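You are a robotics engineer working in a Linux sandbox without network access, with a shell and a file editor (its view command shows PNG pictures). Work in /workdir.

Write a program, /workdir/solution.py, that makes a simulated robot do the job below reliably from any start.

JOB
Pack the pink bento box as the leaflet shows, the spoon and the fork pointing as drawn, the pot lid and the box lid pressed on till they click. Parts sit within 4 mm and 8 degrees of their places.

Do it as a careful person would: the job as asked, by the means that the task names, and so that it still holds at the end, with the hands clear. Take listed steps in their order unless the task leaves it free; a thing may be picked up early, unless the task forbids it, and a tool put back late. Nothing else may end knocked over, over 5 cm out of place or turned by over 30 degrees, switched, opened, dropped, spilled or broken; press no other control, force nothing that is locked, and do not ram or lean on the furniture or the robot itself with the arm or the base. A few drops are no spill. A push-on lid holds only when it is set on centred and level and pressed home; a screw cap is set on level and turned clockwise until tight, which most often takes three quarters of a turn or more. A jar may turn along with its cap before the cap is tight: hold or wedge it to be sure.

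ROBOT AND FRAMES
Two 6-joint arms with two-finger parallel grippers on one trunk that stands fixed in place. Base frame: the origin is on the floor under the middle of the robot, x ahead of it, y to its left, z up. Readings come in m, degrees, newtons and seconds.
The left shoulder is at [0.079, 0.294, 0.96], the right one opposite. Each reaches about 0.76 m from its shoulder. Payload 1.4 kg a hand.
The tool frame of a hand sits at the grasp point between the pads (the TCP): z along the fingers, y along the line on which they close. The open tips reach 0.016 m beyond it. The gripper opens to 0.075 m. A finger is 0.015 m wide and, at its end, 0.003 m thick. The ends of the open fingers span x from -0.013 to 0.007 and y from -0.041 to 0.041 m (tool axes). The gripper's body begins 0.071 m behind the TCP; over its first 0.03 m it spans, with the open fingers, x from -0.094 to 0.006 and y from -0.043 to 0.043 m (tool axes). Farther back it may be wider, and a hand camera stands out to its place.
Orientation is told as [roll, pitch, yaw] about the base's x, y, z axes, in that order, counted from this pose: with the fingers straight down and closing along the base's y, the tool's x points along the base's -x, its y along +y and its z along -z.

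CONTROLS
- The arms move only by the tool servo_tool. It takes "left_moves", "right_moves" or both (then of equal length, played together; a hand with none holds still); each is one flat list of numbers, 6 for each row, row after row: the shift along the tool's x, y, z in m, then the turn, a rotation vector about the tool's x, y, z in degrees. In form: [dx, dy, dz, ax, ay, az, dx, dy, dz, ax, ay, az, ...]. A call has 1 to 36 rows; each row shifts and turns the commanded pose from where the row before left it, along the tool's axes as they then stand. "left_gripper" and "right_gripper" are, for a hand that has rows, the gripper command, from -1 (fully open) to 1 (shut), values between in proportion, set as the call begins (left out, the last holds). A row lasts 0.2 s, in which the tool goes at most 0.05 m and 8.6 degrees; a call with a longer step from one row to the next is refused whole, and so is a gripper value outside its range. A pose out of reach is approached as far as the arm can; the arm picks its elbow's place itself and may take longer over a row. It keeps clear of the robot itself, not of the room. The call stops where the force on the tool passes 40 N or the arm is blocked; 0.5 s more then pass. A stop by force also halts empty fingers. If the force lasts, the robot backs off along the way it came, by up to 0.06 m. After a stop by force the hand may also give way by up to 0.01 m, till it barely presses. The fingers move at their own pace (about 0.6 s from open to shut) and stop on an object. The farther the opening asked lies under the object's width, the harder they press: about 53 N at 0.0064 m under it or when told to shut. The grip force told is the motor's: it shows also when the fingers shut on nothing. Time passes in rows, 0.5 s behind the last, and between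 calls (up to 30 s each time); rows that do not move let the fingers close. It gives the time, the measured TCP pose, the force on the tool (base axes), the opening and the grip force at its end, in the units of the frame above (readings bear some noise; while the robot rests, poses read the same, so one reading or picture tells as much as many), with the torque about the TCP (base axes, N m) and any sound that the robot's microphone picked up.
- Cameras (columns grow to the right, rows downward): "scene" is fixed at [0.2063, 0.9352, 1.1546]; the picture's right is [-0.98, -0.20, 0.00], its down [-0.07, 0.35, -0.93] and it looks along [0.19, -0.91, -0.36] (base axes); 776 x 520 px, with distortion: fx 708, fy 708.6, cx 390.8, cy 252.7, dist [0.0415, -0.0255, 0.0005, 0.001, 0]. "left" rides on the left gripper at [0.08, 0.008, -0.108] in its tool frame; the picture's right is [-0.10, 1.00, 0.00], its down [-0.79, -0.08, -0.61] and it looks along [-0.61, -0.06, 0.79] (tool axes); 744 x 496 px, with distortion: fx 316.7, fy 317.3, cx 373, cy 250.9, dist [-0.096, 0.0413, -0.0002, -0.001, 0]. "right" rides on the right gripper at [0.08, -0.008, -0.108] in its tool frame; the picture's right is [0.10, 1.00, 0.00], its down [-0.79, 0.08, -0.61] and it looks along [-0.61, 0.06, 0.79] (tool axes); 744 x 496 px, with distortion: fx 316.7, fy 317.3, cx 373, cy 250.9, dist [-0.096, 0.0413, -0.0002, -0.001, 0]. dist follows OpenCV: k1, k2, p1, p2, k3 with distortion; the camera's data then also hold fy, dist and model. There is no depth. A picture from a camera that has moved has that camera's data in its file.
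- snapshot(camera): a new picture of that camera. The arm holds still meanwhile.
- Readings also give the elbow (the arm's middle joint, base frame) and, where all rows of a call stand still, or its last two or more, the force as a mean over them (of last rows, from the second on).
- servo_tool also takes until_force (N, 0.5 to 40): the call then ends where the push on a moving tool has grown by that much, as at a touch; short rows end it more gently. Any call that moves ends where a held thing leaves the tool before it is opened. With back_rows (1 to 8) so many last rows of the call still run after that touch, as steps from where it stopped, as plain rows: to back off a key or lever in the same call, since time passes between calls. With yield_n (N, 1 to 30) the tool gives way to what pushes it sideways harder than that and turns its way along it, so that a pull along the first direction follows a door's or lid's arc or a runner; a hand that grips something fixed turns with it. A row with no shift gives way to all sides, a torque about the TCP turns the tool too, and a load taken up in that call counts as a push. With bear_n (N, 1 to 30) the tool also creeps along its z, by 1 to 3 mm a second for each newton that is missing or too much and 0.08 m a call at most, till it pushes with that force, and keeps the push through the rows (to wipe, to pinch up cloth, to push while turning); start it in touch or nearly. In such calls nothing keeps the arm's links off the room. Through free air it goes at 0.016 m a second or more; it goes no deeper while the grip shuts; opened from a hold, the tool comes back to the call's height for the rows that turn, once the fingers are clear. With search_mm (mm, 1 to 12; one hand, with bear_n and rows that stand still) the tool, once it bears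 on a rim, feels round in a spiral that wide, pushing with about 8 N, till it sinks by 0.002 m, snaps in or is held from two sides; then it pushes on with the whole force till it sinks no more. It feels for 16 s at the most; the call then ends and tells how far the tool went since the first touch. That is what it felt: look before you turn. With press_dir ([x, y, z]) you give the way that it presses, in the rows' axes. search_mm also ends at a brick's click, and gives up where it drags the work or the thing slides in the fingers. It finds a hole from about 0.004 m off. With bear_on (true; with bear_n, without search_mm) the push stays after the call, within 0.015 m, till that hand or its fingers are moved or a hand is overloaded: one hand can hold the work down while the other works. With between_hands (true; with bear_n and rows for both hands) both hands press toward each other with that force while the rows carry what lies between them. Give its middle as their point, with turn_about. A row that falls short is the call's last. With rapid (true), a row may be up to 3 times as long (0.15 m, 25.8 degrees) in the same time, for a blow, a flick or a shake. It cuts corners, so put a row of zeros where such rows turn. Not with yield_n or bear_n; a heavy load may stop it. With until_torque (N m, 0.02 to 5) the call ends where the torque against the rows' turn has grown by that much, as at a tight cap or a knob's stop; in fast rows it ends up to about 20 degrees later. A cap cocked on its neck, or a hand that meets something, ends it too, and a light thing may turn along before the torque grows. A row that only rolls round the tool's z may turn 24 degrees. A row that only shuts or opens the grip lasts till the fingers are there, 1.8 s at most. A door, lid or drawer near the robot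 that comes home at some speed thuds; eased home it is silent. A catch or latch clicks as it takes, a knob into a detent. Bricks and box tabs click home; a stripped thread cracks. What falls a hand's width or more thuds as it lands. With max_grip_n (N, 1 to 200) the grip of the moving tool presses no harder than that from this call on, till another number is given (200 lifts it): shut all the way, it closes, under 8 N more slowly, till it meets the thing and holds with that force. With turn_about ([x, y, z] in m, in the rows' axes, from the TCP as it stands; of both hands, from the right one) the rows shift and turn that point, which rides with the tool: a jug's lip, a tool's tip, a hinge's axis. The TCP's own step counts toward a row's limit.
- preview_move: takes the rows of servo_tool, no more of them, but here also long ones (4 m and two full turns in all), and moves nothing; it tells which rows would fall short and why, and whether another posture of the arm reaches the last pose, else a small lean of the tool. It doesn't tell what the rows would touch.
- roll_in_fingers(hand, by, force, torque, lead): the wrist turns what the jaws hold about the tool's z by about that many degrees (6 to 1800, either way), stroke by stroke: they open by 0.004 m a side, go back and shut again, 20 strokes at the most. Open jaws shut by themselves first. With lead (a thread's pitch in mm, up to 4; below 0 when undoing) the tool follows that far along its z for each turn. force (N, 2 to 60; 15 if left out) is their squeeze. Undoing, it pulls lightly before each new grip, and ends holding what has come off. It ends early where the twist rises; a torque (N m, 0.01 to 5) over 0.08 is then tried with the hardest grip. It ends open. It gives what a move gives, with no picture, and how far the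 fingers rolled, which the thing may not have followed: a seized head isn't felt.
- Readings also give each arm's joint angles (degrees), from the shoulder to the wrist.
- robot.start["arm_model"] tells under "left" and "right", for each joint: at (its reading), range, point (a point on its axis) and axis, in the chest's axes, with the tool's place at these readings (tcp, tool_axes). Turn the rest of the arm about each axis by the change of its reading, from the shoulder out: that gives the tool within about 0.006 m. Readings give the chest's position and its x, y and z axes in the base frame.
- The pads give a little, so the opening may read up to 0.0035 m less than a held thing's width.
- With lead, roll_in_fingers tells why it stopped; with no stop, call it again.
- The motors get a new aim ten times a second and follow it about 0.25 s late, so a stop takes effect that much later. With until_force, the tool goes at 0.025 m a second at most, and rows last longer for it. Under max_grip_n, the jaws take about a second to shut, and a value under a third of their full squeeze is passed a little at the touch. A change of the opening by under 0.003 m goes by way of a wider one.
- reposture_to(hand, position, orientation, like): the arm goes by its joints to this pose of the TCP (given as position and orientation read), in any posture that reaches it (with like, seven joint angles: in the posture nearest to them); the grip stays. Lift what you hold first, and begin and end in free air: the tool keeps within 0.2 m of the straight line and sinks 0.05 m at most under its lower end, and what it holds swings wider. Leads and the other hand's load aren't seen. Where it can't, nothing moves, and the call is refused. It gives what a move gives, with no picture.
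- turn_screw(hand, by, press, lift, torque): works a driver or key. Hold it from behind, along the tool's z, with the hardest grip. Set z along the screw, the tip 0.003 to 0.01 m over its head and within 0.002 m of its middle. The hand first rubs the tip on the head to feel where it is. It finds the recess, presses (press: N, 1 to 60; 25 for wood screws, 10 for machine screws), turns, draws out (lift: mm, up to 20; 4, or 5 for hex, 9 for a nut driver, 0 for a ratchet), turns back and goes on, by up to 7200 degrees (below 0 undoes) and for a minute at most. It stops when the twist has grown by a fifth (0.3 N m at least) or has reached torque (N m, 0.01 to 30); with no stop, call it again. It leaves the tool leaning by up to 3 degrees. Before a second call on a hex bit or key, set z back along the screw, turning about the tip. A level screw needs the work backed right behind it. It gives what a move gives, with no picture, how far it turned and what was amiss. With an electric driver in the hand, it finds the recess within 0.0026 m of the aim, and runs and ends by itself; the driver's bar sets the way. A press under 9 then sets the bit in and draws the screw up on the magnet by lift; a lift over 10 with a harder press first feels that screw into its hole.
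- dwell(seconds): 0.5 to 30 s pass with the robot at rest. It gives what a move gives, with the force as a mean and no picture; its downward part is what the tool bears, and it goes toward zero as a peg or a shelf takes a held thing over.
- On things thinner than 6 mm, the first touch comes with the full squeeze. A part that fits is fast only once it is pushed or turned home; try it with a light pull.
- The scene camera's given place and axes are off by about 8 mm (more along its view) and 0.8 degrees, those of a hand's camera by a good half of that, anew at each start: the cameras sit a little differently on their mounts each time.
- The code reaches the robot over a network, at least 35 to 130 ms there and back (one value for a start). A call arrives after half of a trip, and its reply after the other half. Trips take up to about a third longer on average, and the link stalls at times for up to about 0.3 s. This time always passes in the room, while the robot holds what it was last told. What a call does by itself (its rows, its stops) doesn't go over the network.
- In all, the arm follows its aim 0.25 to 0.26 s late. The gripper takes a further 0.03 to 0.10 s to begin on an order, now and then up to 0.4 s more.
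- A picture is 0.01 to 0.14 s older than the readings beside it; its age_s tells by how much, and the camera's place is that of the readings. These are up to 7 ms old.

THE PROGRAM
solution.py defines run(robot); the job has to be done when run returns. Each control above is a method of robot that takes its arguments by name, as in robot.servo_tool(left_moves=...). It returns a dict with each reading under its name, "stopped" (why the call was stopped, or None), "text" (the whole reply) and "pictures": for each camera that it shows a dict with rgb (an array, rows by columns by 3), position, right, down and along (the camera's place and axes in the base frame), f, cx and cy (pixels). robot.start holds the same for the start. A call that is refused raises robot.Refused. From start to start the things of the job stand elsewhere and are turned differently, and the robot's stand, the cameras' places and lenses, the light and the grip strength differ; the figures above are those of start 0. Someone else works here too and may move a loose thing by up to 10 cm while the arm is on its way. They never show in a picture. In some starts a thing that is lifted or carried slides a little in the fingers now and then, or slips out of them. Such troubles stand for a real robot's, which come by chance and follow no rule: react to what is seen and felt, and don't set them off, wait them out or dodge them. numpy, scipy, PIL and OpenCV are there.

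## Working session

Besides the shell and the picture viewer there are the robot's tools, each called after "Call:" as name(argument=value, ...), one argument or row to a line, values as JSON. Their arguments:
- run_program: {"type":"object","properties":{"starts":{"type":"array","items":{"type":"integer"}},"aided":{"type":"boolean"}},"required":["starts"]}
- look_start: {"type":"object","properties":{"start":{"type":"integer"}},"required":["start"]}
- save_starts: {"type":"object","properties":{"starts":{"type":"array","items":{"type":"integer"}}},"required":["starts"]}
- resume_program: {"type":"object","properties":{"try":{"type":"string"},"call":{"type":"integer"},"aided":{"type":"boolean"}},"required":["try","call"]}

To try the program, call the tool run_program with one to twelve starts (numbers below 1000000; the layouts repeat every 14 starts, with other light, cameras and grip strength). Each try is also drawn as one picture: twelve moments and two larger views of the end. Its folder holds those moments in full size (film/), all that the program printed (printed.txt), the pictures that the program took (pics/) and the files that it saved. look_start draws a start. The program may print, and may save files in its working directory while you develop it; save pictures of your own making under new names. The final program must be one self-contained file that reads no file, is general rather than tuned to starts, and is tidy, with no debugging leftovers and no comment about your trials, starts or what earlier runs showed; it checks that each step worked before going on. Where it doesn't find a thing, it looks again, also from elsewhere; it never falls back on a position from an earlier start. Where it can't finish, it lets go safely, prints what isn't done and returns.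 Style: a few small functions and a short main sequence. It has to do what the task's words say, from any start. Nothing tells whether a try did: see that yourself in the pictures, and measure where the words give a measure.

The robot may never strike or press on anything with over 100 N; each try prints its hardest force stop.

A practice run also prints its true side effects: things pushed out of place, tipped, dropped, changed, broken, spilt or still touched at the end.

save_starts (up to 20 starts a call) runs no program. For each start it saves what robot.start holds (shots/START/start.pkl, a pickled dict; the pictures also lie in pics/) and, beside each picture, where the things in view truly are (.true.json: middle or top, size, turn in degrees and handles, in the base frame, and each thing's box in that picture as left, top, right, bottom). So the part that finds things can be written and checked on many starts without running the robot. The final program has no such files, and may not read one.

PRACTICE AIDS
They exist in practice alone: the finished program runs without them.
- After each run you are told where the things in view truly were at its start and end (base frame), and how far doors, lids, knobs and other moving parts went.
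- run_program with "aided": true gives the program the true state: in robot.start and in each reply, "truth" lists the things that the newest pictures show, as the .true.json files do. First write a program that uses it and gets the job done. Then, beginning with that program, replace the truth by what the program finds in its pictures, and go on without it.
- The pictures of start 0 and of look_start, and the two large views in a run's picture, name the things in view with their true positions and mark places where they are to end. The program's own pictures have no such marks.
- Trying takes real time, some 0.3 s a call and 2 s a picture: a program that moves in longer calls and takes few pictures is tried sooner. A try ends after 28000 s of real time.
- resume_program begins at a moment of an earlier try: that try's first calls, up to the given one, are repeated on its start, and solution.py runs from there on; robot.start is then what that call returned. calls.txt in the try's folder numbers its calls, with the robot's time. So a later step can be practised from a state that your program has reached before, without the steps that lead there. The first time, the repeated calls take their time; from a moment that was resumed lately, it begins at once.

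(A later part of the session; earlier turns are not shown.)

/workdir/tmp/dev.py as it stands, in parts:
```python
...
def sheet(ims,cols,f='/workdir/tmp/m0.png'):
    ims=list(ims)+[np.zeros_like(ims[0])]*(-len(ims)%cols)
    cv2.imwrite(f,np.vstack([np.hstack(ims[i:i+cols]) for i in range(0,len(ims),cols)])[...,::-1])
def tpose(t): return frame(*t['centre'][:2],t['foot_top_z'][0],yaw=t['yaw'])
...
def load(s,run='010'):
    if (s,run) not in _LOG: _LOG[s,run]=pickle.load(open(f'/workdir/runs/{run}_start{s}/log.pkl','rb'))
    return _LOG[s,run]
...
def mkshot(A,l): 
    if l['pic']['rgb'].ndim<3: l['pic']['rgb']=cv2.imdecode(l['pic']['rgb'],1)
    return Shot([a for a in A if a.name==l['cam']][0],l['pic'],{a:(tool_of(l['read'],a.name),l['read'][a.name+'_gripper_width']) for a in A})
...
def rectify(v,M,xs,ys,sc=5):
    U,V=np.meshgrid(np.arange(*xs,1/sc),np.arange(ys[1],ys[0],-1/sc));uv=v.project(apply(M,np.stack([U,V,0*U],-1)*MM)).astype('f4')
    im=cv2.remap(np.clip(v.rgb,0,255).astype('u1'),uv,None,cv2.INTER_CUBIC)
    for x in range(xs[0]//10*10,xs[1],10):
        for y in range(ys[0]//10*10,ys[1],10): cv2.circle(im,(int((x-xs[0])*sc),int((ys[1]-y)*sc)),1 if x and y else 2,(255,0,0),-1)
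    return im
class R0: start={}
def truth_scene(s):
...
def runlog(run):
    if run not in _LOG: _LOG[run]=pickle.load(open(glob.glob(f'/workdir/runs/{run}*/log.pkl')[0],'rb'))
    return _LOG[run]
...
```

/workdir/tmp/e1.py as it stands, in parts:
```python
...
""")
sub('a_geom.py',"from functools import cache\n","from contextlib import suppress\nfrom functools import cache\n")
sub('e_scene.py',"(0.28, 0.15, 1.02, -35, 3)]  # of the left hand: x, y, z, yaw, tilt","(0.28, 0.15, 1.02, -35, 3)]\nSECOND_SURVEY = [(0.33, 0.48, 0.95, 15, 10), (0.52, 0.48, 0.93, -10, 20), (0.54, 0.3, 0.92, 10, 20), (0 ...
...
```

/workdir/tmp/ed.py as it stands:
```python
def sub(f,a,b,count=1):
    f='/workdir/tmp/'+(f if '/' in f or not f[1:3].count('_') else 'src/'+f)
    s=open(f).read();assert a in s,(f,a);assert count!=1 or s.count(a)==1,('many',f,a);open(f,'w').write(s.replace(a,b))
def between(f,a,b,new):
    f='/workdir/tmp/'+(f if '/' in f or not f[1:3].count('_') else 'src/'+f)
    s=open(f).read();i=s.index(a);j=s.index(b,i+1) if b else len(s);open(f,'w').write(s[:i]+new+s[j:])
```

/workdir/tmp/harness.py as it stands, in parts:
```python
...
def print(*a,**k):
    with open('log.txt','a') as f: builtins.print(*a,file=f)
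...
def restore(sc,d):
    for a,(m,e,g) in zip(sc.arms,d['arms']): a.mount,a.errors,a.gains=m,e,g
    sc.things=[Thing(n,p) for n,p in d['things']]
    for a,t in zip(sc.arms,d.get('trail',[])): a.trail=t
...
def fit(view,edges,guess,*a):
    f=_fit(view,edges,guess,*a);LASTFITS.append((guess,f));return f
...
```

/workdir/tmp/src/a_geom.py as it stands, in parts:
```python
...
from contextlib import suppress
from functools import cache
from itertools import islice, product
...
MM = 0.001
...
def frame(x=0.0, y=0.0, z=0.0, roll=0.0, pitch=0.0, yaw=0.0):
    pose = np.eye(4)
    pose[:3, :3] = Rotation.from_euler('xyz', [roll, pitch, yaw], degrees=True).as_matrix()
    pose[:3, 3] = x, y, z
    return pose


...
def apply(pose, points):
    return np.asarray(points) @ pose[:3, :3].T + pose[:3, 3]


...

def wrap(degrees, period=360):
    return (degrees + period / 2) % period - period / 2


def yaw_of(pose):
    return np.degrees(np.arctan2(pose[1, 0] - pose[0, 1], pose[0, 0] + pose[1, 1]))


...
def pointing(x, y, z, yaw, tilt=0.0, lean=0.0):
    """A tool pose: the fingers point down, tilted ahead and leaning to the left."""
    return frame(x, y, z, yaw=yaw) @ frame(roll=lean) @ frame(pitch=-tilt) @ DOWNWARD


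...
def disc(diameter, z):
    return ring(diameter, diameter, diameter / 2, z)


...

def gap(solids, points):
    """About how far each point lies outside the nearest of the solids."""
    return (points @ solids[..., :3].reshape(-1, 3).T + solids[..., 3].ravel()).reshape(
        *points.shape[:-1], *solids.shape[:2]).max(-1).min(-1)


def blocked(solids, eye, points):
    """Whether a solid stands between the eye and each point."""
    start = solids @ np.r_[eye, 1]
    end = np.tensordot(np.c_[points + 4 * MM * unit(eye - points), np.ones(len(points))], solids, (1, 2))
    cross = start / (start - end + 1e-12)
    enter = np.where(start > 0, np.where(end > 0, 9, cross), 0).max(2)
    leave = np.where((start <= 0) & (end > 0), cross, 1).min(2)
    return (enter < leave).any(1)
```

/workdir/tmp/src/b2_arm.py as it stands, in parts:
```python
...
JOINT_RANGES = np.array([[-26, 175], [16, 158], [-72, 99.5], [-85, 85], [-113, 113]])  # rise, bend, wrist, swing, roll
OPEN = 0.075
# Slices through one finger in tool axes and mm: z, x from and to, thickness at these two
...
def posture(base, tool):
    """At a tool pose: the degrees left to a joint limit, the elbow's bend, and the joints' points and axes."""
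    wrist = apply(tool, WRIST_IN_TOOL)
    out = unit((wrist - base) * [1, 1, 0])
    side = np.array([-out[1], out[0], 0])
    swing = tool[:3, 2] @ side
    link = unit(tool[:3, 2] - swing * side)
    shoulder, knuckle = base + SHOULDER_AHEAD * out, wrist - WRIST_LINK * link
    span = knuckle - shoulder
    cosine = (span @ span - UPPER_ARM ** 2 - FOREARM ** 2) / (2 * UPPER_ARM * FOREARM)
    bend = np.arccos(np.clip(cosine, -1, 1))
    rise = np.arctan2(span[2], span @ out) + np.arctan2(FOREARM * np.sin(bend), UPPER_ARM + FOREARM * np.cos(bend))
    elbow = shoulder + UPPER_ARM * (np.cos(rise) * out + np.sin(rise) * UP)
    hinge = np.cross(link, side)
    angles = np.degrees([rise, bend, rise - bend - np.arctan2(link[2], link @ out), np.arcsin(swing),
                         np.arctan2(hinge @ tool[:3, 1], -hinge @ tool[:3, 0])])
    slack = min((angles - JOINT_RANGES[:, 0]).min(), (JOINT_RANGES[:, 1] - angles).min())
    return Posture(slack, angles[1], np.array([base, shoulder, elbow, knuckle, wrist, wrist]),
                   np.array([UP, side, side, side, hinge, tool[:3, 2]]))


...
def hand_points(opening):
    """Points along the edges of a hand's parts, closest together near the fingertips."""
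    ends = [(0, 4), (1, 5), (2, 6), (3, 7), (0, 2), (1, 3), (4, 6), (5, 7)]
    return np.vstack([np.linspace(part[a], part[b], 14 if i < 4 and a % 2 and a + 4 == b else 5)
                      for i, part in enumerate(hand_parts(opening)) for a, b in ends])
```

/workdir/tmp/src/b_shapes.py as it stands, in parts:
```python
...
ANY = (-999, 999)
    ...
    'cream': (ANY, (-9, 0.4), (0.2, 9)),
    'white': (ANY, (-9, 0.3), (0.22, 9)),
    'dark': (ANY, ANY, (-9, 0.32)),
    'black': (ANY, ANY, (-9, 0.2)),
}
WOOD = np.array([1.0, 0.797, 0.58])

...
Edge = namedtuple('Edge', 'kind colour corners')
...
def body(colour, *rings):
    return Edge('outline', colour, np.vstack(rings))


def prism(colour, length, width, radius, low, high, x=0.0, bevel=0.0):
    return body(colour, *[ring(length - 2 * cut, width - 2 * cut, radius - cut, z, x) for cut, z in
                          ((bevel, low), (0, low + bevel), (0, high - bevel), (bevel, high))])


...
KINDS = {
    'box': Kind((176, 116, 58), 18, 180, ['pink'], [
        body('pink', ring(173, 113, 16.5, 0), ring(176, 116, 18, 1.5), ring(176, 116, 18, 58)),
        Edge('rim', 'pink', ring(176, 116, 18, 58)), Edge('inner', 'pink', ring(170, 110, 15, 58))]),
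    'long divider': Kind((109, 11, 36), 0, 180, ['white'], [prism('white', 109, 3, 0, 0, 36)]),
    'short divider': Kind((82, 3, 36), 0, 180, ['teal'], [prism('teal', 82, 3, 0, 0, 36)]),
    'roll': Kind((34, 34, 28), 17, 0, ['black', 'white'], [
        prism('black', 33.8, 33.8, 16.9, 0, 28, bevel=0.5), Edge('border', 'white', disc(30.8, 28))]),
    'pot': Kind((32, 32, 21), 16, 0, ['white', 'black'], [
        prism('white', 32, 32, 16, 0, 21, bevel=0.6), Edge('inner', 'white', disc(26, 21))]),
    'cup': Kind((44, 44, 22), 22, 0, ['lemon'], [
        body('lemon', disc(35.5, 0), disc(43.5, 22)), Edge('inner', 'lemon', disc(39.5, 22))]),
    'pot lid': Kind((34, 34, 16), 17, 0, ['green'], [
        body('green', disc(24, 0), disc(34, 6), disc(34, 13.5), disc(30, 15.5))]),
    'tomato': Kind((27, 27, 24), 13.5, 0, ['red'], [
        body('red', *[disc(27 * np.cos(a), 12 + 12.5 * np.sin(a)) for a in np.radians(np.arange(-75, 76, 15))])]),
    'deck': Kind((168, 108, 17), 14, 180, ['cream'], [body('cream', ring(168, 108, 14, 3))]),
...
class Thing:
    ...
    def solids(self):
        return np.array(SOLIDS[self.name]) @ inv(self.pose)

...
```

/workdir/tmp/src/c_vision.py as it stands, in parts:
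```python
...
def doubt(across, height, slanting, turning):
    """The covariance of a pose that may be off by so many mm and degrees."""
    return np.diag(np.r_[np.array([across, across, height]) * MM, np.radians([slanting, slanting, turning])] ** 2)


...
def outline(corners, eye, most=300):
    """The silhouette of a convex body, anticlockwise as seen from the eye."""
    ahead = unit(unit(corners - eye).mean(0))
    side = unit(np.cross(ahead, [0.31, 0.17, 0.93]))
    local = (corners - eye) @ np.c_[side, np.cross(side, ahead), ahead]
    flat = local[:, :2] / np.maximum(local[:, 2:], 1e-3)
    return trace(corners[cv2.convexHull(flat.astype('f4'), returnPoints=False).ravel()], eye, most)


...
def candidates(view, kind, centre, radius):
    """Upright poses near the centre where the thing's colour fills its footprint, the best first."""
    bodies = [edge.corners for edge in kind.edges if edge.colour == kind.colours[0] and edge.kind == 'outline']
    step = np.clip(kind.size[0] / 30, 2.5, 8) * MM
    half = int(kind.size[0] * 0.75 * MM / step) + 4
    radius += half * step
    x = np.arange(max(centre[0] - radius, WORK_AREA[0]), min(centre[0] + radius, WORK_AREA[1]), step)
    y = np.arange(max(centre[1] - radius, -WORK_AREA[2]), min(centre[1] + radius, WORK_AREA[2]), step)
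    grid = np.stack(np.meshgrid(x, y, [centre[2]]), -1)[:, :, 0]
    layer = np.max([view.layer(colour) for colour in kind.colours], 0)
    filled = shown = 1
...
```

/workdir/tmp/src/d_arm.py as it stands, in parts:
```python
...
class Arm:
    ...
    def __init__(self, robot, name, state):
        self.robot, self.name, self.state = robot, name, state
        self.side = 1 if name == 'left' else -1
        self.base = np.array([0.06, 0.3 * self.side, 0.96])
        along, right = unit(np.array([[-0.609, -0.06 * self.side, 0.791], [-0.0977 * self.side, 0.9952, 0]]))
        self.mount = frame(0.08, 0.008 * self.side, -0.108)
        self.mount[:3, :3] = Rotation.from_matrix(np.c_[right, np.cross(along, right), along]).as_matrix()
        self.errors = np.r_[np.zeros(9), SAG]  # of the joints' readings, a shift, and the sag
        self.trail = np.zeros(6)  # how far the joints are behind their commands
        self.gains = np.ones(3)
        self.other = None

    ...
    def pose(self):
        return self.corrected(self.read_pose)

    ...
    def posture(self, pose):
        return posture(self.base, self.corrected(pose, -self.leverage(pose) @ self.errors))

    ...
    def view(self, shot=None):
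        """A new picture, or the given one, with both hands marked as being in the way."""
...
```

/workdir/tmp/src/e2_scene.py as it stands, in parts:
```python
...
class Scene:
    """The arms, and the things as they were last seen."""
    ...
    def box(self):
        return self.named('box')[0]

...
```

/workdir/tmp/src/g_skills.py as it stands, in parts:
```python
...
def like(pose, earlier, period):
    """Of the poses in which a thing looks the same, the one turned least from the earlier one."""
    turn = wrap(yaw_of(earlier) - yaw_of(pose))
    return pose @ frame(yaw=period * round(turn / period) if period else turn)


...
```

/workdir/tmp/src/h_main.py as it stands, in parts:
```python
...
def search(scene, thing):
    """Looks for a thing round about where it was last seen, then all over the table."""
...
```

```bash
cd /workdir/tmp; export OMP_NUM_THREADS=1 OPENBLAS_NUM_THREADS=1; cat > e2.py <<'E'
from ed import *
between('a_geom.py','def gap(','def blocked','''def gap(solids, points):
    """About how far each point lies outside the nearest of the solids."""
    planes, ends = solids.swapaxes(0, 1).astype('f4'), np.vstack([points.T, np.ones(len(points))]).astype('f4')
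    return reduce(np.maximum, (plane @ ends for plane in planes)).min(0)


''')
sub('a_geom.py','from functools import cache','from functools import cache, reduce')
sub('a_geom.py','''def wrap(''','''def cross(a, b):
    return a[..., [1, 2, 0]] * b[..., [2, 0, 1]] - a[..., [2, 0, 1]] * b[..., [1, 2, 0]]


def wrap(''')
sub('a_geom.py','''    cross = start / (start - end + 1e-12)
    enter = np.where(start > 0, np.where(end > 0, 9, cross), 0).max(2)
    leave = np.where((start <= 0) & (end > 0), cross, 1).min(2)''','''    through = start / (start - end + 1e-12)
    enter = np.where(start > 0, np.where(end > 0, 9, through), 0).max(2)
    leave = np.where((start <= 0) & (end > 0), through, 1).min(2)''')
sub('b2_arm.py','np.cross(','cross(',0);sub('d_arm.py','np.cross(','cross(',0);sub('c_vision.py','np.cross(ahead, [0.31, 0.17, 0.93])','cross(ahead, np.array([0.31, 0.17, 0.93]))');sub('c_vision.py','np.cross(','cross(',0)
# sizes and colours
sub('b_shapes.py',"prism('black', 33.8, 33.8, 16.9, 0, 28, bevel=0.5), Edge('border', 'white', disc(30.8, 28))","prism('black', 34, 34, 17, 0, 28, bevel=0.5), Edge('border', 'white', disc(31, 28))")
sub('b_shapes.py',"prism('white', 32, 32, 16, 0, 21, bevel=0.6), Edge('inner', 'white', disc(26, 21))","prism('pale', 31.6, 31.6, 15.8, 0, 21, bevel=0.6), Edge('inner', 'pale', disc(26, 21)), Edge('inner', 'any', disc(31.2, 20.8))")
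sub('b_shapes.py',"body('lemon', disc(35.5, 0), disc(43.5, 22)), Edge('inner', 'lemon', disc(39.5, 22))","body('lemon', disc(35, 0), disc(43, 22)), Edge('inner', 'lemon', disc(39, 22))")
sub('b_shapes.py',"disc(24, 0), disc(34, 6), disc(34, 13.5), disc(30, 15.5)","disc(23, 0), disc(33, 6), disc(33, 13.5), disc(29, 15.5)")
sub('b_shapes.py',"disc(27 * np.cos(a), 12 + 12.5 * np.sin(a))","disc(26.6 * np.cos(a), 12 + 12.3 * np.sin(a))")
sub('b_shapes.py',"    'white': (ANY","    'pale': (ANY, (-9, 0.36), (0.16, 9)),\n    'white': (ANY")
sub('b_shapes.py',"(-9, 0.2)),\n}","(-9, 0.2)),\n    'any': (ANY, ANY, ANY),\n}")
sub('c_vision.py',"edge.colour == kind.colours[0] and","edge.colour == kind.edges[0].colour and")
# the stand
sub('b2_arm.py',"OPEN = 0.075","STAND_FRONT, STAND_TOP = 0.17, 0.895  # the robot keeps its hand cameras off its stand\nCAMERA_EDGE = np.array([0.102, 0.0, -0.125])\nOPEN = 0.075")
sub('b2_arm.py',"    slack = min((angles - JOINT_RANGES[:, 0]).min(), (JOINT_RANGES[:, 1] - angles).min())",
"    x, _, z = apply(tool, CAMERA_EDGE)\n    slack = min(*(angles - JOINT_RANGES[:, 0]), *(JOINT_RANGES[:, 1] - angles), max(x - STAND_FRONT, z - STAND_TOP) / MM)")
sub('b2_arm.py',"the degrees left to a joint limit,","the degrees left to a limit,")
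E
python e2.py; sed -n '/def free_pose/,/costs = /p' src/f_plan.py >/dev/null; python - <<'E'
from dev import *
sc=truth_scene(3);S=sc.solids(sc.box.pose[:3,3],.2);P=apply(pointing(.45,0,.8,0,20),hand_points(.04));print(S.shape,P.shape)
t=time.time();[gap(S,P) for _ in range(100)];print((time.time()-t)*10,'ms')
a=sc.arms[0];T=pointing(.45,0,.8,0,20);t=time.time();[a.posture(T) for _ in range(100)];print((time.time()-t)*10,'ms')
t=time.time();[posture(a.base,T) for _ in range(100)];print((time.time()-t)*10,'ms')
E
```

```text
(59, 22, 4) (512, 3)
0.6906247138977051 ms
0.7507753372192383 ms
0.18125057220458984 ms
```

```bash
cd /workdir/tmp; python - <<'E'
import glob,re,numpy as np
R={}
for d in sorted(glob.glob('/workdir/runs/02[0-2]*')):
    cur=None
    for l in open(d+'/log.txt'):
        if m:=re.match(r'  plan (.*) (left|right) ',l): cur=m[1];k=0
        if m:=re.search(r'fit box (\S+)/(\S+) moved.*true \[(.*?)\]',l): last=(float(m[1]),float(m[2]),np.hypot(*map(float,m[3].split()[:2])))
        if ' look ' in l and 'yaw' in l: R.setdefault((cur,min(k,1)),[]).append(last);k+=1
for k,r in sorted(R.items()): r=np.array(r);print(k,len(r),'score',np.sort(r[:,0])[[0,min(1,len(r)-1),len(r)//2]],'seen',np.sort(r[:,1])[[0,len(r)//2]],'err',np.sort(r[:,2])[[len(r)//2,-1]].round(1))
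E
awk '/== step 10/,/== step 12/' ../runs/022_start30/log.txt | sed 's/ w [0-9.]*$//; s/moved \[[^]]*\]//' | cut -c1-150 | grep -v "fit " | head -34
```

```text
== step 10 deck call 676 t=1125 cpu=335
  plan deck right 0.1 [ 396. -314.  771.  -90.   20.    0.] b103 -> 1.0 [408. -65. 807.   1.  20.   1.] b87 
   [686] gripped w 5.1 slid [0.4 0.0 0.7 -0.0 0.0 -0.0]
   [690] look 0.78,0.78,0.78/0.89 [1.3 0.2 -2.8 0.2 -0.3 0.3] true [2.5 130.0 48.0] yaw -1.0 tilt 0 off [1.8 129.9 51.5 0.1 -0.1 -0.9] F [0.0 -0.1 0.1
   [691] go z50.0 off [1.3 0.5 48.4 0.4 -0.2 0.3] F [-1.3 -0.5 -1.2]
   [692] look 0.82,0.82,0.82/0.89 [0.0 0.0 -0.1 0.0 0.0 0.1] true [0.0 0.0 46.0] yaw 0.0 tilt 0 off [1.4 0.5 48.5 0.4 -0.2 0.2] F [-1.3 -0.5 -1.2]
   [693] go x-3.5 y-3.5 z44.0 r-7.0 p5.0 off [-1.9 -5.7 44.5 -6.7 5.0 0.8] F [2.2 1.8 -0.7]
   [694] go x-3.5 y-3.5 z36.0 r-7.0 p5.0 off [-4.8 -3.3 37.4 -7.1 5.4 0.1] F [-0.5 0.9 1.4]
   [695] goT x-3.5 y-3.5 z23.0 r-7.0 p5.0 off [-2.5 -3.8 21.4 -6.9 4.6 0.4] F [0.3 -0.2 0.2]
   [696] goT x3.0 y3.0 z22.0 r-7.0 p5.0 off [2.2 2.1 20.5 -7.2 5.2 0.5] F [2.0 1.7 -1.1]
   [697] goT x4.5 y4.5 z16.0 r-3.5 p2.5 off [2.8 1.2 17.2 -4.8 2.6 0.4] F [-1.5 -0.1 -1.0]
   [698] goT x6.0 y6.0 z10.0 r-0.0 p0.0 off [3.9 1.5 10.9 -1.1 0.3 0.4] F [-1.1 -0.9 -0.4]
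   [699] goT z-2.0 x3.9 y1.5 off [2.9 0.3 3.2 -0.8 0.1 0.3] F [-1.3 -2.3 2.5]
   [705] INSPECT r deck 0.63/0.59 [-1.1 -0.6]=[0.0 1.0 1.0]
  END deck [0.0 1.0 1.0] yaw 0.0 tilt 0
== step 11 fork call 704 t=1165 cpu=337
  plan fork right 0.8 [ 539. -445.  769.   -0.   20.    0.] b61 -> 2.4 [404. -34. 808.   2.  20.   1.] b82 
   [714] gripped w 13.4 slid [0.7 0.0 0.2 -0.0 0.1 -0.0]
   [718] look 0.77,0.77,0.74/0.67 [0.2 0.2 -0.5 0.0 -0.0 0.2] true [3.0 0.9 33.0] yaw 0.0 tilt 1 off [1.4 0.2 32.9 -1.0 0.8 0.5] F [0.7 0.9 1.1]
   [719] go z25.0 off [2.1 1.4 23.5 0.4 -0.0 0.0] F [-0.4 -0.7 0.8]
   [720] go z19.0 x2.1 y0.0 off [1.1 0.1 20.4 0.0 0.0 -0.2] F [-0.6 -0.5 1.5]
   [721] look 0.75,0.66,0.76/0.67 [-0.4 0.0 -0.1 0.1 0.2 -0.0] true [2.0 0.9 21.0] yaw -1.0 tilt 1 off [0.1 1.3 21.1 -0.2 -0.2 -0.3] F [-0.6 -0.5 1.5]
   [722] go z14.0 x0.1 y0.0 off [-2.3 -0.2 15.8 -0.2 0.2 0.1] F [1.0 -0.3 0.3]
   [723] go z10.0 x0.1 y0.0 off [-1.0 0.3 9.2 0.1 -0.0 -0.3] F [0.2 0.2 -0.4]
   [724] goT z-1.0 x0.1 y0.0 off [-0.5 -0.3 1.3 -0.1 0.2 -0.0] F [-0.4 -0.5 3.7]
   [725] look 0.70,0.67,0.66/0.68 [0.1 -0.1 -0.3 0.1 0.4 0.2] true [1.0 0.9 1.0] yaw 0.0 tilt 1 off [-0.5 0.3 0.9 0.3 -0.2 -0.4] F [-0.4 -0.5 3.7]
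   [726] goT z3.0 x-0.5 y0.3 off [-1.3 1.6 2.3 -0.1 0.2 -0.2] F [-0.4 0.2 1.3]
   [727] goT z2.0 x-1.3 y1.6 off [-0.5 0.9 2.1 0.1 0.2 -0.1] F [-0.6 0.0 0.6]
   [728] goT z-3.0 x-0.5 y0.9 off [-1.7 -0.1 1.4 -0.2 0.5 -0.1] F [-0.8 -0.1 3.1]
   [734] INSPECT r fork 0.69/0.98 [-0.3 -1.2]=[-0.0 -0.0 2.0]
  END fork [-0.0 -0.0 2.0] yaw 0.0 tilt 0
== step 12 spoon call 733 t=1202 cpu=341Traceback (most recent call last):
  File "<stdin>", line 5, in <module>
FileNotFoundError: [Errno 2] No such file or directory: '/workdir/runs/020_start19/log.txt'
```

```bash
cd /workdir/tmp; python - <<'E'
import glob,re,numpy as np
R={}
for d in sorted(glob.glob('/workdir/runs/02[0-2]*/log.txt')):
    cur=None
    for l in open(d):
        if m:=re.match(r'  plan (.*) (left|right) ',l): cur=m[1];k=0
        if m:=re.search(r'fit box (\S+)/(\S+) moved.*true \[(.*?)\]',l): last=(float(m[1]),float(m[2]),np.hypot(*map(float,m[3].split()[:2])))
        if ' look ' in l and 'yaw' in l: R.setdefault((cur,min(k,1)),[]).append(last);k+=1
for k,r in sorted(R.items()): r=np.array(r);print(k,len(r),'score',np.sort(r[:,0])[[0,min(1,len(r)-1),len(r)//2]],'seen',np.sort(r[:,1])[[0,len(r)//2]],'err',np.sort(r[:,2])[[len(r)//2,-1]].round(1))
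E
awk '/== step 13/,/== step 14/' ../runs/022_start30/log.txt | sed 's/ w [0-9.]*$//; s/moved \[[^]]*\]//' | cut -c1-150 | grep -v "fit " | head -34;  awk '/== step 8/,/INSPECT/' ../runs/022_start30/log.txt | sed 's/ w [0-9.]*$//; s/moved \[[^]]*\]//' | cut -c1-150 | tail -n +6
```

```text
('cup', 0) 4 score [0.79 0.85 0.97] seen [0.39 0.88] err [2.2 2.7]
('cup', 1) 4 score [0.77 0.81 0.83] seen [0.46 0.81] err [2.8 3.3]
('deck', 0) 4 score [0.81 0.84 0.92] seen [0.3  0.41] err [1.5 2.4]
('deck', 1) 4 score [0. 0. 0.] seen [0. 0.] err [1.4 2.4]
('fork', 0) 4 score [0.9  0.92 0.92] seen [0.46 0.48] err [1.6 1.7]
('fork', 1) 10 score [0.85 0.87 0.89] seen [0.44 0.49] err [1.5 3.1]
('lid', 0) 14 score [0.86 0.86 0.92] seen [0.24 0.24] err [2.  3.5]
('lid', 1) 2 score [0. 0. 0.] seen [0. 0.] err [1.6 1.6]
('long divider', 0) 7 score [0.7  0.85 0.9 ] seen [0.91 0.91] err [2.6 5.8]
('long divider', 1) 40 score [0.65 0.65 0.74] seen [0.89 0.92] err [2.1 4. ]
('pot', 0) 4 score [0.76 0.91 0.94] seen [0.42 0.45] err [3.8 4. ]
('pot', 1) 4 score [0.52 0.71 0.79] seen [0.58 0.61] err [2.8 3.7]
('pot lid', 0) 4 score [0.8  0.86 0.91] seen [0.42 0.46] err [3.2 3.6]
('pot lid', 1) 8 score [0.6  0.61 0.63] seen [0.53 0.66] err [4.1 4.9]
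('roll', 0) 20 score [0.88 0.89 0.94] seen [0.37 0.42] err [2.2 4.3]
('roll', 1) 20 score [0.17 0.79 0.86] seen [0.35 0.43] err [ 2.3 16.5]
('short divider', 0) 5 score [0.82 0.88 0.89] seen [0.8  0.82] err [3.3 5.1]
('short divider', 1) 12 score [0.73 0.75 0.8 ] seen [0.83 0.87] err [2.4 4.2]
('spoon', 0) 3 score [0.88 0.9  0.9 ] seen [0.52 0.54] err [2.2 2.4]
('spoon', 1) 6 score [0.87 0.88 0.89] seen [0.51 0.68] err [2.4 2.6]
('tomato', 0) 4 score [0.68 0.81 0.88] seen [0.7  0.91] err [3.3 4.3]
('tomato', 1) 4 score [0.66 0.75 0.77] seen [0.74 0.84] err [5.2 6.2]
== step 13 lid call 778 t=1259 cpu=346
  plan lid right 0.4 [ 542. -315.  781.  -90.   20.    0.] b50 -> 0.0 [405. -64. 826.   2.  20.   1.] b86 
   [788] gripped w 15.2 slid [1.5 0.0 0.6 -0.0 0.3 -0.0]
   [792] look 0.86,0.85,0.85/0.63 [-0.2 0.1 -2.1 -0.0 -0.3 0.1] true [2.5 129.0 42.0] yaw -1.0 tilt 1 off [0.3 128.6 42.3 0.3 0.7 -0.7] F [-0.8 0.7 0.
   [793] go z40.0 off [1.9 -0.8 40.0 -0.1 0.0 0.0] F [-2.0 -1.1 0.1]
   [794] look 0.86,0.87,0.87/0.63 [-0.3 0.0 0.2 0.0 0.1 0.0] true [2.0 0.9 41.0] yaw 0.0 tilt 0 off [1.6 -0.8 39.9 -0.1 -0.1 -0.0] F [-2.0 -1.1 0.1]
   [795] go x3.5 y3.5 z34.0 r-7.0 p5.0 off [3.0 1.9 36.0 -7.0 5.1 0.7] F [3.6 1.6 -1.2]
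   [796] go x3.5 y3.5 z26.0 r-7.0 p5.0 off [3.9 3.2 26.2 -6.9 5.1 0.6] F [-0.9 -0.3 -0.5]
   [797] goT x3.5 y3.5 z13.0 r-7.0 p5.0 off [4.6 4.4 12.2 -6.8 4.6 0.4] F [-0.2 -0.4 2.0]
   [798] goT x-3.0 y-3.0 z12.0 r-7.0 p5.0 off [5.1 3.0 9.3 -5.9 3.3 0.5] F [-2.1 -2.9 0.4]
   [799] goT x-4.5 y-4.5 z6.0 r-3.5 p2.5 off [-2.2 -1.4 5.9 -3.6 1.8 -0.1] F [-2.9 -2.1 1.0]
   [800] goT x-6.0 y-6.0 z0.0 r-0.0 p0.0 off [-1.8 -2.0 2.3 0.5 -0.9 0.2] F [-0.8 -0.4 0.6]
   [801] go P5 x-1.8 y-2.0 z2.3 off [-1.2 -1.4 0.4 0.5 -0.9 0.2] F [0.0 -0.2 8.4]
   [802] go P12 x-1.2 y-1.4 z0.4 off [-0.4 -1.0 -0.9 0.5 -1.0 0.2] F [0.3 -0.5 17.3]
   [803] !! heard: snap
   [803] go P20 x-0.4 y-1.0 z-0.9 off [0.6 -0.7 -3.3 0.7 -1.2 0.3] F [-3.9 -1.8 25.7]
   [809] INSPECT r lid 0.99/0.93 [0.3 -1.2]=[0.0 0.0 1.0]
  END lid [0.0 0.0 1.0] yaw 0.0 tilt 0
== step 14  call 808 t=1303 cpu=349
   [496] fit box 0.80/0.63  true [2.5 2.0 2.4 0.5 -0.3 -0.4] tilt 0
   [496] look 0.93,0.94,0.95/0.80 [-0.6 -0.1 -0.3 0.0 -0.3 0.0] true [-5.5 -6.6 59.0] yaw 0.0 tilt 2 off [-5.2 -3.9 59.0 0.2 0.9 1.2] F [0.5 -0.4 1.2]
   [497] go z50.0 off [-2.2 -1.3 51.1 0.1 0.2 0.1] F [0.1 1.3 0.6]
   [498] go z25.0 off [0.3 -0.6 26.4 0.2 0.2 -0.2] F [0.0 0.8 1.1]
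   [499] fit box 0.60/0.63  true [3.2 2.2 2.4 0.6 -0.6 -0.8] tilt 0
   [499] look 0.27,0.24,0.20/0.81 [-0.0 0.0 0.0 -0.0 -0.0 0.0] true [-0.4 -3.8 26.0] yaw 0.0 tilt 1 off [-0.4 -0.4 26.2 0.1 0.4 0.2] F [0.0 0.8 1.1]
   [499] fit pot 0.32/0.29  true [0.5 -4.8 2.5 0.6 -0.6 0.0] tilt 0
   [500] go z18.0 x-0.0 y-0.0 off [2.6 2.6 19.9 0.0 -0.1 -0.5] F [0.9 -1.3 0.5]
   [501] go z13.0 x-0.0 y-0.0 off [-1.3 1.1 15.8 0.3 0.2 0.1] F [0.3 -0.7 1.3]
   [502] go z9.0 x-0.0 y-0.0 off [0.9 0.1 8.3 -0.2 -0.2 -0.1] F [0.4 0.5 0.8]
   [503] goT z0.0 x-0.0 y-0.0 off [-2.9 3.3 5.7 0.6 0.4 -0.1] F [-0.7 0.5 2.3]
   [504] go P5 x-2.9 y3.3 z5.7 off [-1.8 2.8 4.7 -0.1 -0.3 -0.0] F [-0.5 1.4 8.6]
   [505] go P9 x-1.8 y2.8 z4.7 off [-0.4 3.6 3.2 -0.2 -0.7 0.1] F [-2.3 3.6 13.6]
   [506] go P14 x-0.4 y3.6 z3.2 off [0.9 5.4 1.0 -0.2 -2.0 0.0] F [-2.8 5.9 21.4]
   [507] go z50.0 off [0.9 -2.5 43.7 -0.3 -0.5 -0.2] F [1.4 -1.0 -1.2]
   [508] go z25.0 off [-1.7 0.8 26.6 0.0 0.2 0.1] F [0.0 -0.2 1.0]
   [509] fit box 0.61/0.68  true [4.1 2.2 2.2 0.6 -0.4 -0.5] tilt 0
   [509] look 0.50,0.52,0.54/0.89 [-1.0 0.1 0.1 -0.1 1.8 0.1] true [-1.3 -2.5 26.0] yaw 0.0 tilt 4 off [-1.8 0.8 27.1 -1.8 0.1 -0.3] F [0.0 -0.2 1.0]
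   [509] fit pot 0.39/0.29  true [-2.5 -5.1 2.8 0.6 -0.3 0.0] tilt 0
   [510] go z18.0 x-0.0 y-0.0 off [1.1 1.9 18.6 0.0 0.1 -0.1] F [0.2 0.0 1.5]
   [511] go z13.0 x-0.0 y-0.0 off [0.4 1.2 13.4 0.0 0.2 -0.0] F [0.0 0.4 -0.9]
   [512] go z9.0 x-0.0 y-0.0 off [-0.6 -0.6 9.2 0.2 -0.0 0.1] F [-0.2 -0.2 0.9]
   [513] goT z0.0 x-0.0 y-0.0 off [-0.5 0.2 6.0 0.2 -0.0 0.1] F [-1.6 1.3 3.7]
   [514] go P5 x-0.5 y0.2 z6.0 off [1.2 0.5 4.6 -0.2 -0.2 -0.2] F [-2.1 2.3 8.8]
   [515] go P9 x1.2 y0.5 z4.6 off [1.7 0.0 3.3 -0.3 -1.1 0.2] F [-2.5 3.2 12.9]
   [516] go P14 x1.7 y0.0 z3.3 off [2.6 1.6 1.7 -0.3 -2.2 -0.0] F [-1.8 4.5 22.0]
   [517] go z50.0 off [2.1 -3.7 43.9 -0.5 -0.7 -0.2] F [-0.2 0.8 -0.8]
   [518] go z25.0 off [-3.0 1.2 27.3 0.0 -0.0 -0.1] F [0.7 0.1 0.5]
   [519] fit box 0.61/0.68  true [3.6 3.2 2.3 0.8 -0.4 -0.2] tilt 0
   [519] look 0.18,0.16,0.19/0.89 [0.0 0.0 0.0 -0.0 0.0 0.0] true [-3.8 -0.2 27.0] yaw 0.0 tilt 5 off [-3.7 2.9 27.1 -0.2 0.1 0.5] F [0.7 0.1 0.5]
   [519] fit pot 0.49/0.29  true [2.0 0.3 3.1 0.8 -0.4 0.0] tilt 0
   [520] go z18.0 x0.0 y-1.5 off [-0.9 -1.1 19.1 0.1 0.1 0.3] F [1.6 -1.1 -0.9]
   [521] go z13.0 x0.0 y-1.5 off [0.3 -1.8 14.1 0.0 0.1 -0.2] F [-0.6 1.1 2.6]
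   [522] go z9.0 x0.0 y-1.5 off [-1.5 -0.3 10.8 0.3 0.1 0.2] F [-0.4 0.6 1.3]
   [523] goT z0.0 x0.0 y-1.5 off [-1.8 1.0 6.0 0.7 0.6 -0.3] F [-1.3 1.6 3.5]
   [524] go P5 x-1.8 y1.0 z6.0 off [-1.4 0.4 4.8 -0.2 -0.2 0.1] F [0.2 1.6 6.2]
   [525] go P9 x-1.4 y0.4 z4.8 off [-0.6 0.1 2.9 -0.3 -0.4 0.2] F [-0.7 2.9 14.8]
   [526] go P14 x-0.6 y0.1 z2.9 off [0.1 1.0 1.2 -0.3 -1.5 0.2] F [-2.0 6.4 23.7]
   [527] go z50.0 off [3.9 -5.7 40.1 -1.0 -0.8 -0.2] F [0.8 0.1 -0.6]
   [528] go z25.0 off [-2.7 1.5 27.6 0.2 0.3 -0.1] F [-0.6 1.6 0.4]
   [529] fit box 0.62/0.63  true [3.2 2.5 2.3 0.8 -0.4 -0.1] tilt 0
   [529] look 0.41,0.43,0.44/0.90 [-0.8 0.1 0.2 0.0 0.4 -0.0] true [-1.4 -2.2 27.0] yaw 0.0 tilt 5 off [-2.4 1.7 27.9 -0.1 0.2 -0.2] F [-0.6 1.6 0.4]
   [529] fit pot 0.42/0.34  true [0.6 0.9 3.1 0.8 -0.4 -0.0] tilt 0
   [530] go z18.0 x0.0 y1.5 off [-0.6 2.9 19.5 0.2 0.3 -0.1] F [1.7 -1.3 -0.3]
   [531] go z13.0 x0.0 y1.5 off [0.0 1.7 12.1 -0.1 -0.1 -0.0] F [0.1 -0.5 0.8]
   [532] go z9.0 x0.0 y1.5 off [-1.4 3.0 10.3 0.3 0.4 -0.0] F [-0.5 0.3 0.6]
   [533] goT z0.0 x0.0 y1.5 off [-2.1 4.8 6.7 0.8 0.6 -0.1] F [0.3 0.5 1.0]
   [534] go P5 x-2.1 y4.8 z6.7 off [-1.5 4.4 5.1 -0.4 -0.5 0.2] F [-1.8 2.7 5.4]
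   [535] go P9 x-1.5 y4.4 z5.1 off [-0.9 4.1 3.7 -0.6 -0.5 0.2] F [-0.9 1.6 12.8]
   [536] go P14 x-0.9 y4.1 z3.7 off [-0.3 4.6 1.6 -0.7 -1.9 0.5] F [-3.0 6.0 22.7]
   [537] go z50.0 off [-2.0 1.6 48.7 0.3 -0.0 0.0] F [1.0 -1.5 -0.5]
   [538] go z25.0 off [0.4 -0.5 24.3 -0.2 -0.2 -0.1] F [-0.4 0.5 0.9]
   [539] fit box 0.63/0.65  true [3.6 3.3 2.3 0.8 -0.4 -0.0] tilt 0
   [539] look 0.35,0.44,0.46/0.89 [-0.0 0.0 0.0 -0.0 0.0 0.0] true [0.5 -4.5 24.0] yaw 0.0 tilt 4 off [-0.0 -1.4 24.3 -0.2 -0.2 -0.2] F [-0.4 0.5 0.9]
   [539] fit pot 0.38/0.35  true [2.6 2.5 3.1 0.9 -0.4 -0.0] tilt 0
   [540] go z18.0 x0.0 y-0.0 off [0.5 1.0 19.4 0.0 -0.2 -0.3] F [-0.5 2.0 1.3]
   [541] go z13.0 x0.0 y-0.0 off [-1.0 -0.2 13.3 0.0 0.1 0.1] F [0.4 0.4 0.3]
   [542] go z9.0 x0.0 y-0.0 off [1.4 -0.4 7.7 -0.1 -0.1 -0.0] F [-1.6 0.3 1.7]
   [543] goT z0.0 x0.0 y-0.0 off [-0.9 2.7 5.4 0.6 0.6 -0.1] F [-1.8 1.9 3.0]
   [544] !! heard: snap
   [544] go P5 x-0.9 y2.7 z5.4 off [0.4 0.8 -0.4 -0.6 -0.3 0.5] F [-2.6 1.8 6.6]
   [545] goT z1.6 off [-0.1 2.4 2.3 0.3 0.2 0.0] F [-0.2 -0.5 0.0]
   [546] goT z1.6 off [-0.2 2.3 1.8 0.3 0.2 0.0] F [1.0 -0.8 0.5]
   [547] goT z1.6 off [0.4 2.9 2.4 0.3 0.3 -0.2] F [-0.8 0.2 -0.5]
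   [548] goT z1.6 off [1.3 2.6 1.7 0.2 0.2 -0.3] F [-1.9 1.2 -0.6]
   [549] goT z1.6 off [0.0 2.4 2.0 0.3 0.3 -0.1] F [-1.2 0.4 -0.5]
   [555] fit box 0.82/0.94  true [1.9 -0.8 0.8 0.6 -0.2 0.4] tilt 0
   [555] INSPECT l roll 0.55/0.78 [0.7 0.4]=[0.9 -0.0 0.0]; roll 0.55/0.76 [0.3 -0.7]=[0.9 -0.2 0.0]; roll 0.64/0.96 [-1.2 -1.6]=[-1.2 -1.3 0.0]; roll
```

```bash
cd /workdir/tmp; export OMP_NUM_THREADS=1 OPENBLAS_NUM_THREADS=1; for n in box cup tomato "pot lid" spoon; do echo -n "$n: "; grep -h -E "plan|gripped w" ../runs/02[12]*/log.txt | grep -A1 "plan $n [lr]" | grep -o "w [0-9.]*" | tr '\n' ' '; echo; done; python - <<'E'
from dev import *
ims=[]
for run,i in (('022_start28',1),('022_start31',1)):
    S=runlog(run)['shots'];l=S[i];sc=Scene(R0);restore=runlog(run)['end']
    for a,(m,e,g) in zip(sc.arms,restore['arms']): a.mount,a.errors,a.gains=m,e,g
    shot=mkshot(sc.arms,l);v=shot.arm.view(shot);t=[tpose(t) for t in l['truth'] if t['name']=='blue tray'][0]
    t=fit(v,KINDS['blue tray'].edges,t,doubt(5,3,.7,1)).pose;print(yaw_of(t))
    ims.append(rectify(v,t@frame(z=.004),(-130,130),(80,150),5))
sheet(ims,1)
E
```

```text
box: w 2.4 w 2.7 w 5.8 w 2.2 w 2.6 w 2.5 w 2.2 
cup: w 42.8 w 42.8 w 43.0 w 43.1 w 42.0 w 42.1 
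tomato: w 25.2 w 25.8 w 25.8 w 25.3 w 26.1 
pot lid: w 32.0 w 32.1 w 32.7 w 32.6 
spoon: w 13.1 w 13.2 w 13.0 w 13.2 w 16.9 Traceback (most recent call last):
  File "<stdin>", line 6, in <module>
IndexError: list index out of range
```

```bash
cd /workdir/tmp; export OMP_NUM_THREADS=1 OPENBLAS_NUM_THREADS=1; python - <<'E'
from dev import *
ims=[]
for run,i in (('022_start28',2),('022_start31',1)):
    S=runlog(run)['shots'];l=S[i];sc=Scene(R0);d=pickle.load(open(sorted(glob.glob(f'/workdir/runs/{run}/cp_*'),key=len)[0],'rb'))
    for a,(m,e,g) in zip(sc.arms,d['arms']): a.mount,a.errors,a.gains=m,e,g
    shot=mkshot(sc.arms,l);v=shot.arm.view(shot);t=[p for n,p in d['things'] if n=='blue tray'][0];t=like(t,frame(yaw=-90),180)
    ims.append(rectify(v,t@frame(z=.004),(-130,130),(85,150),5))
sheet(ims,1)
E
```

```text
(no output)
```

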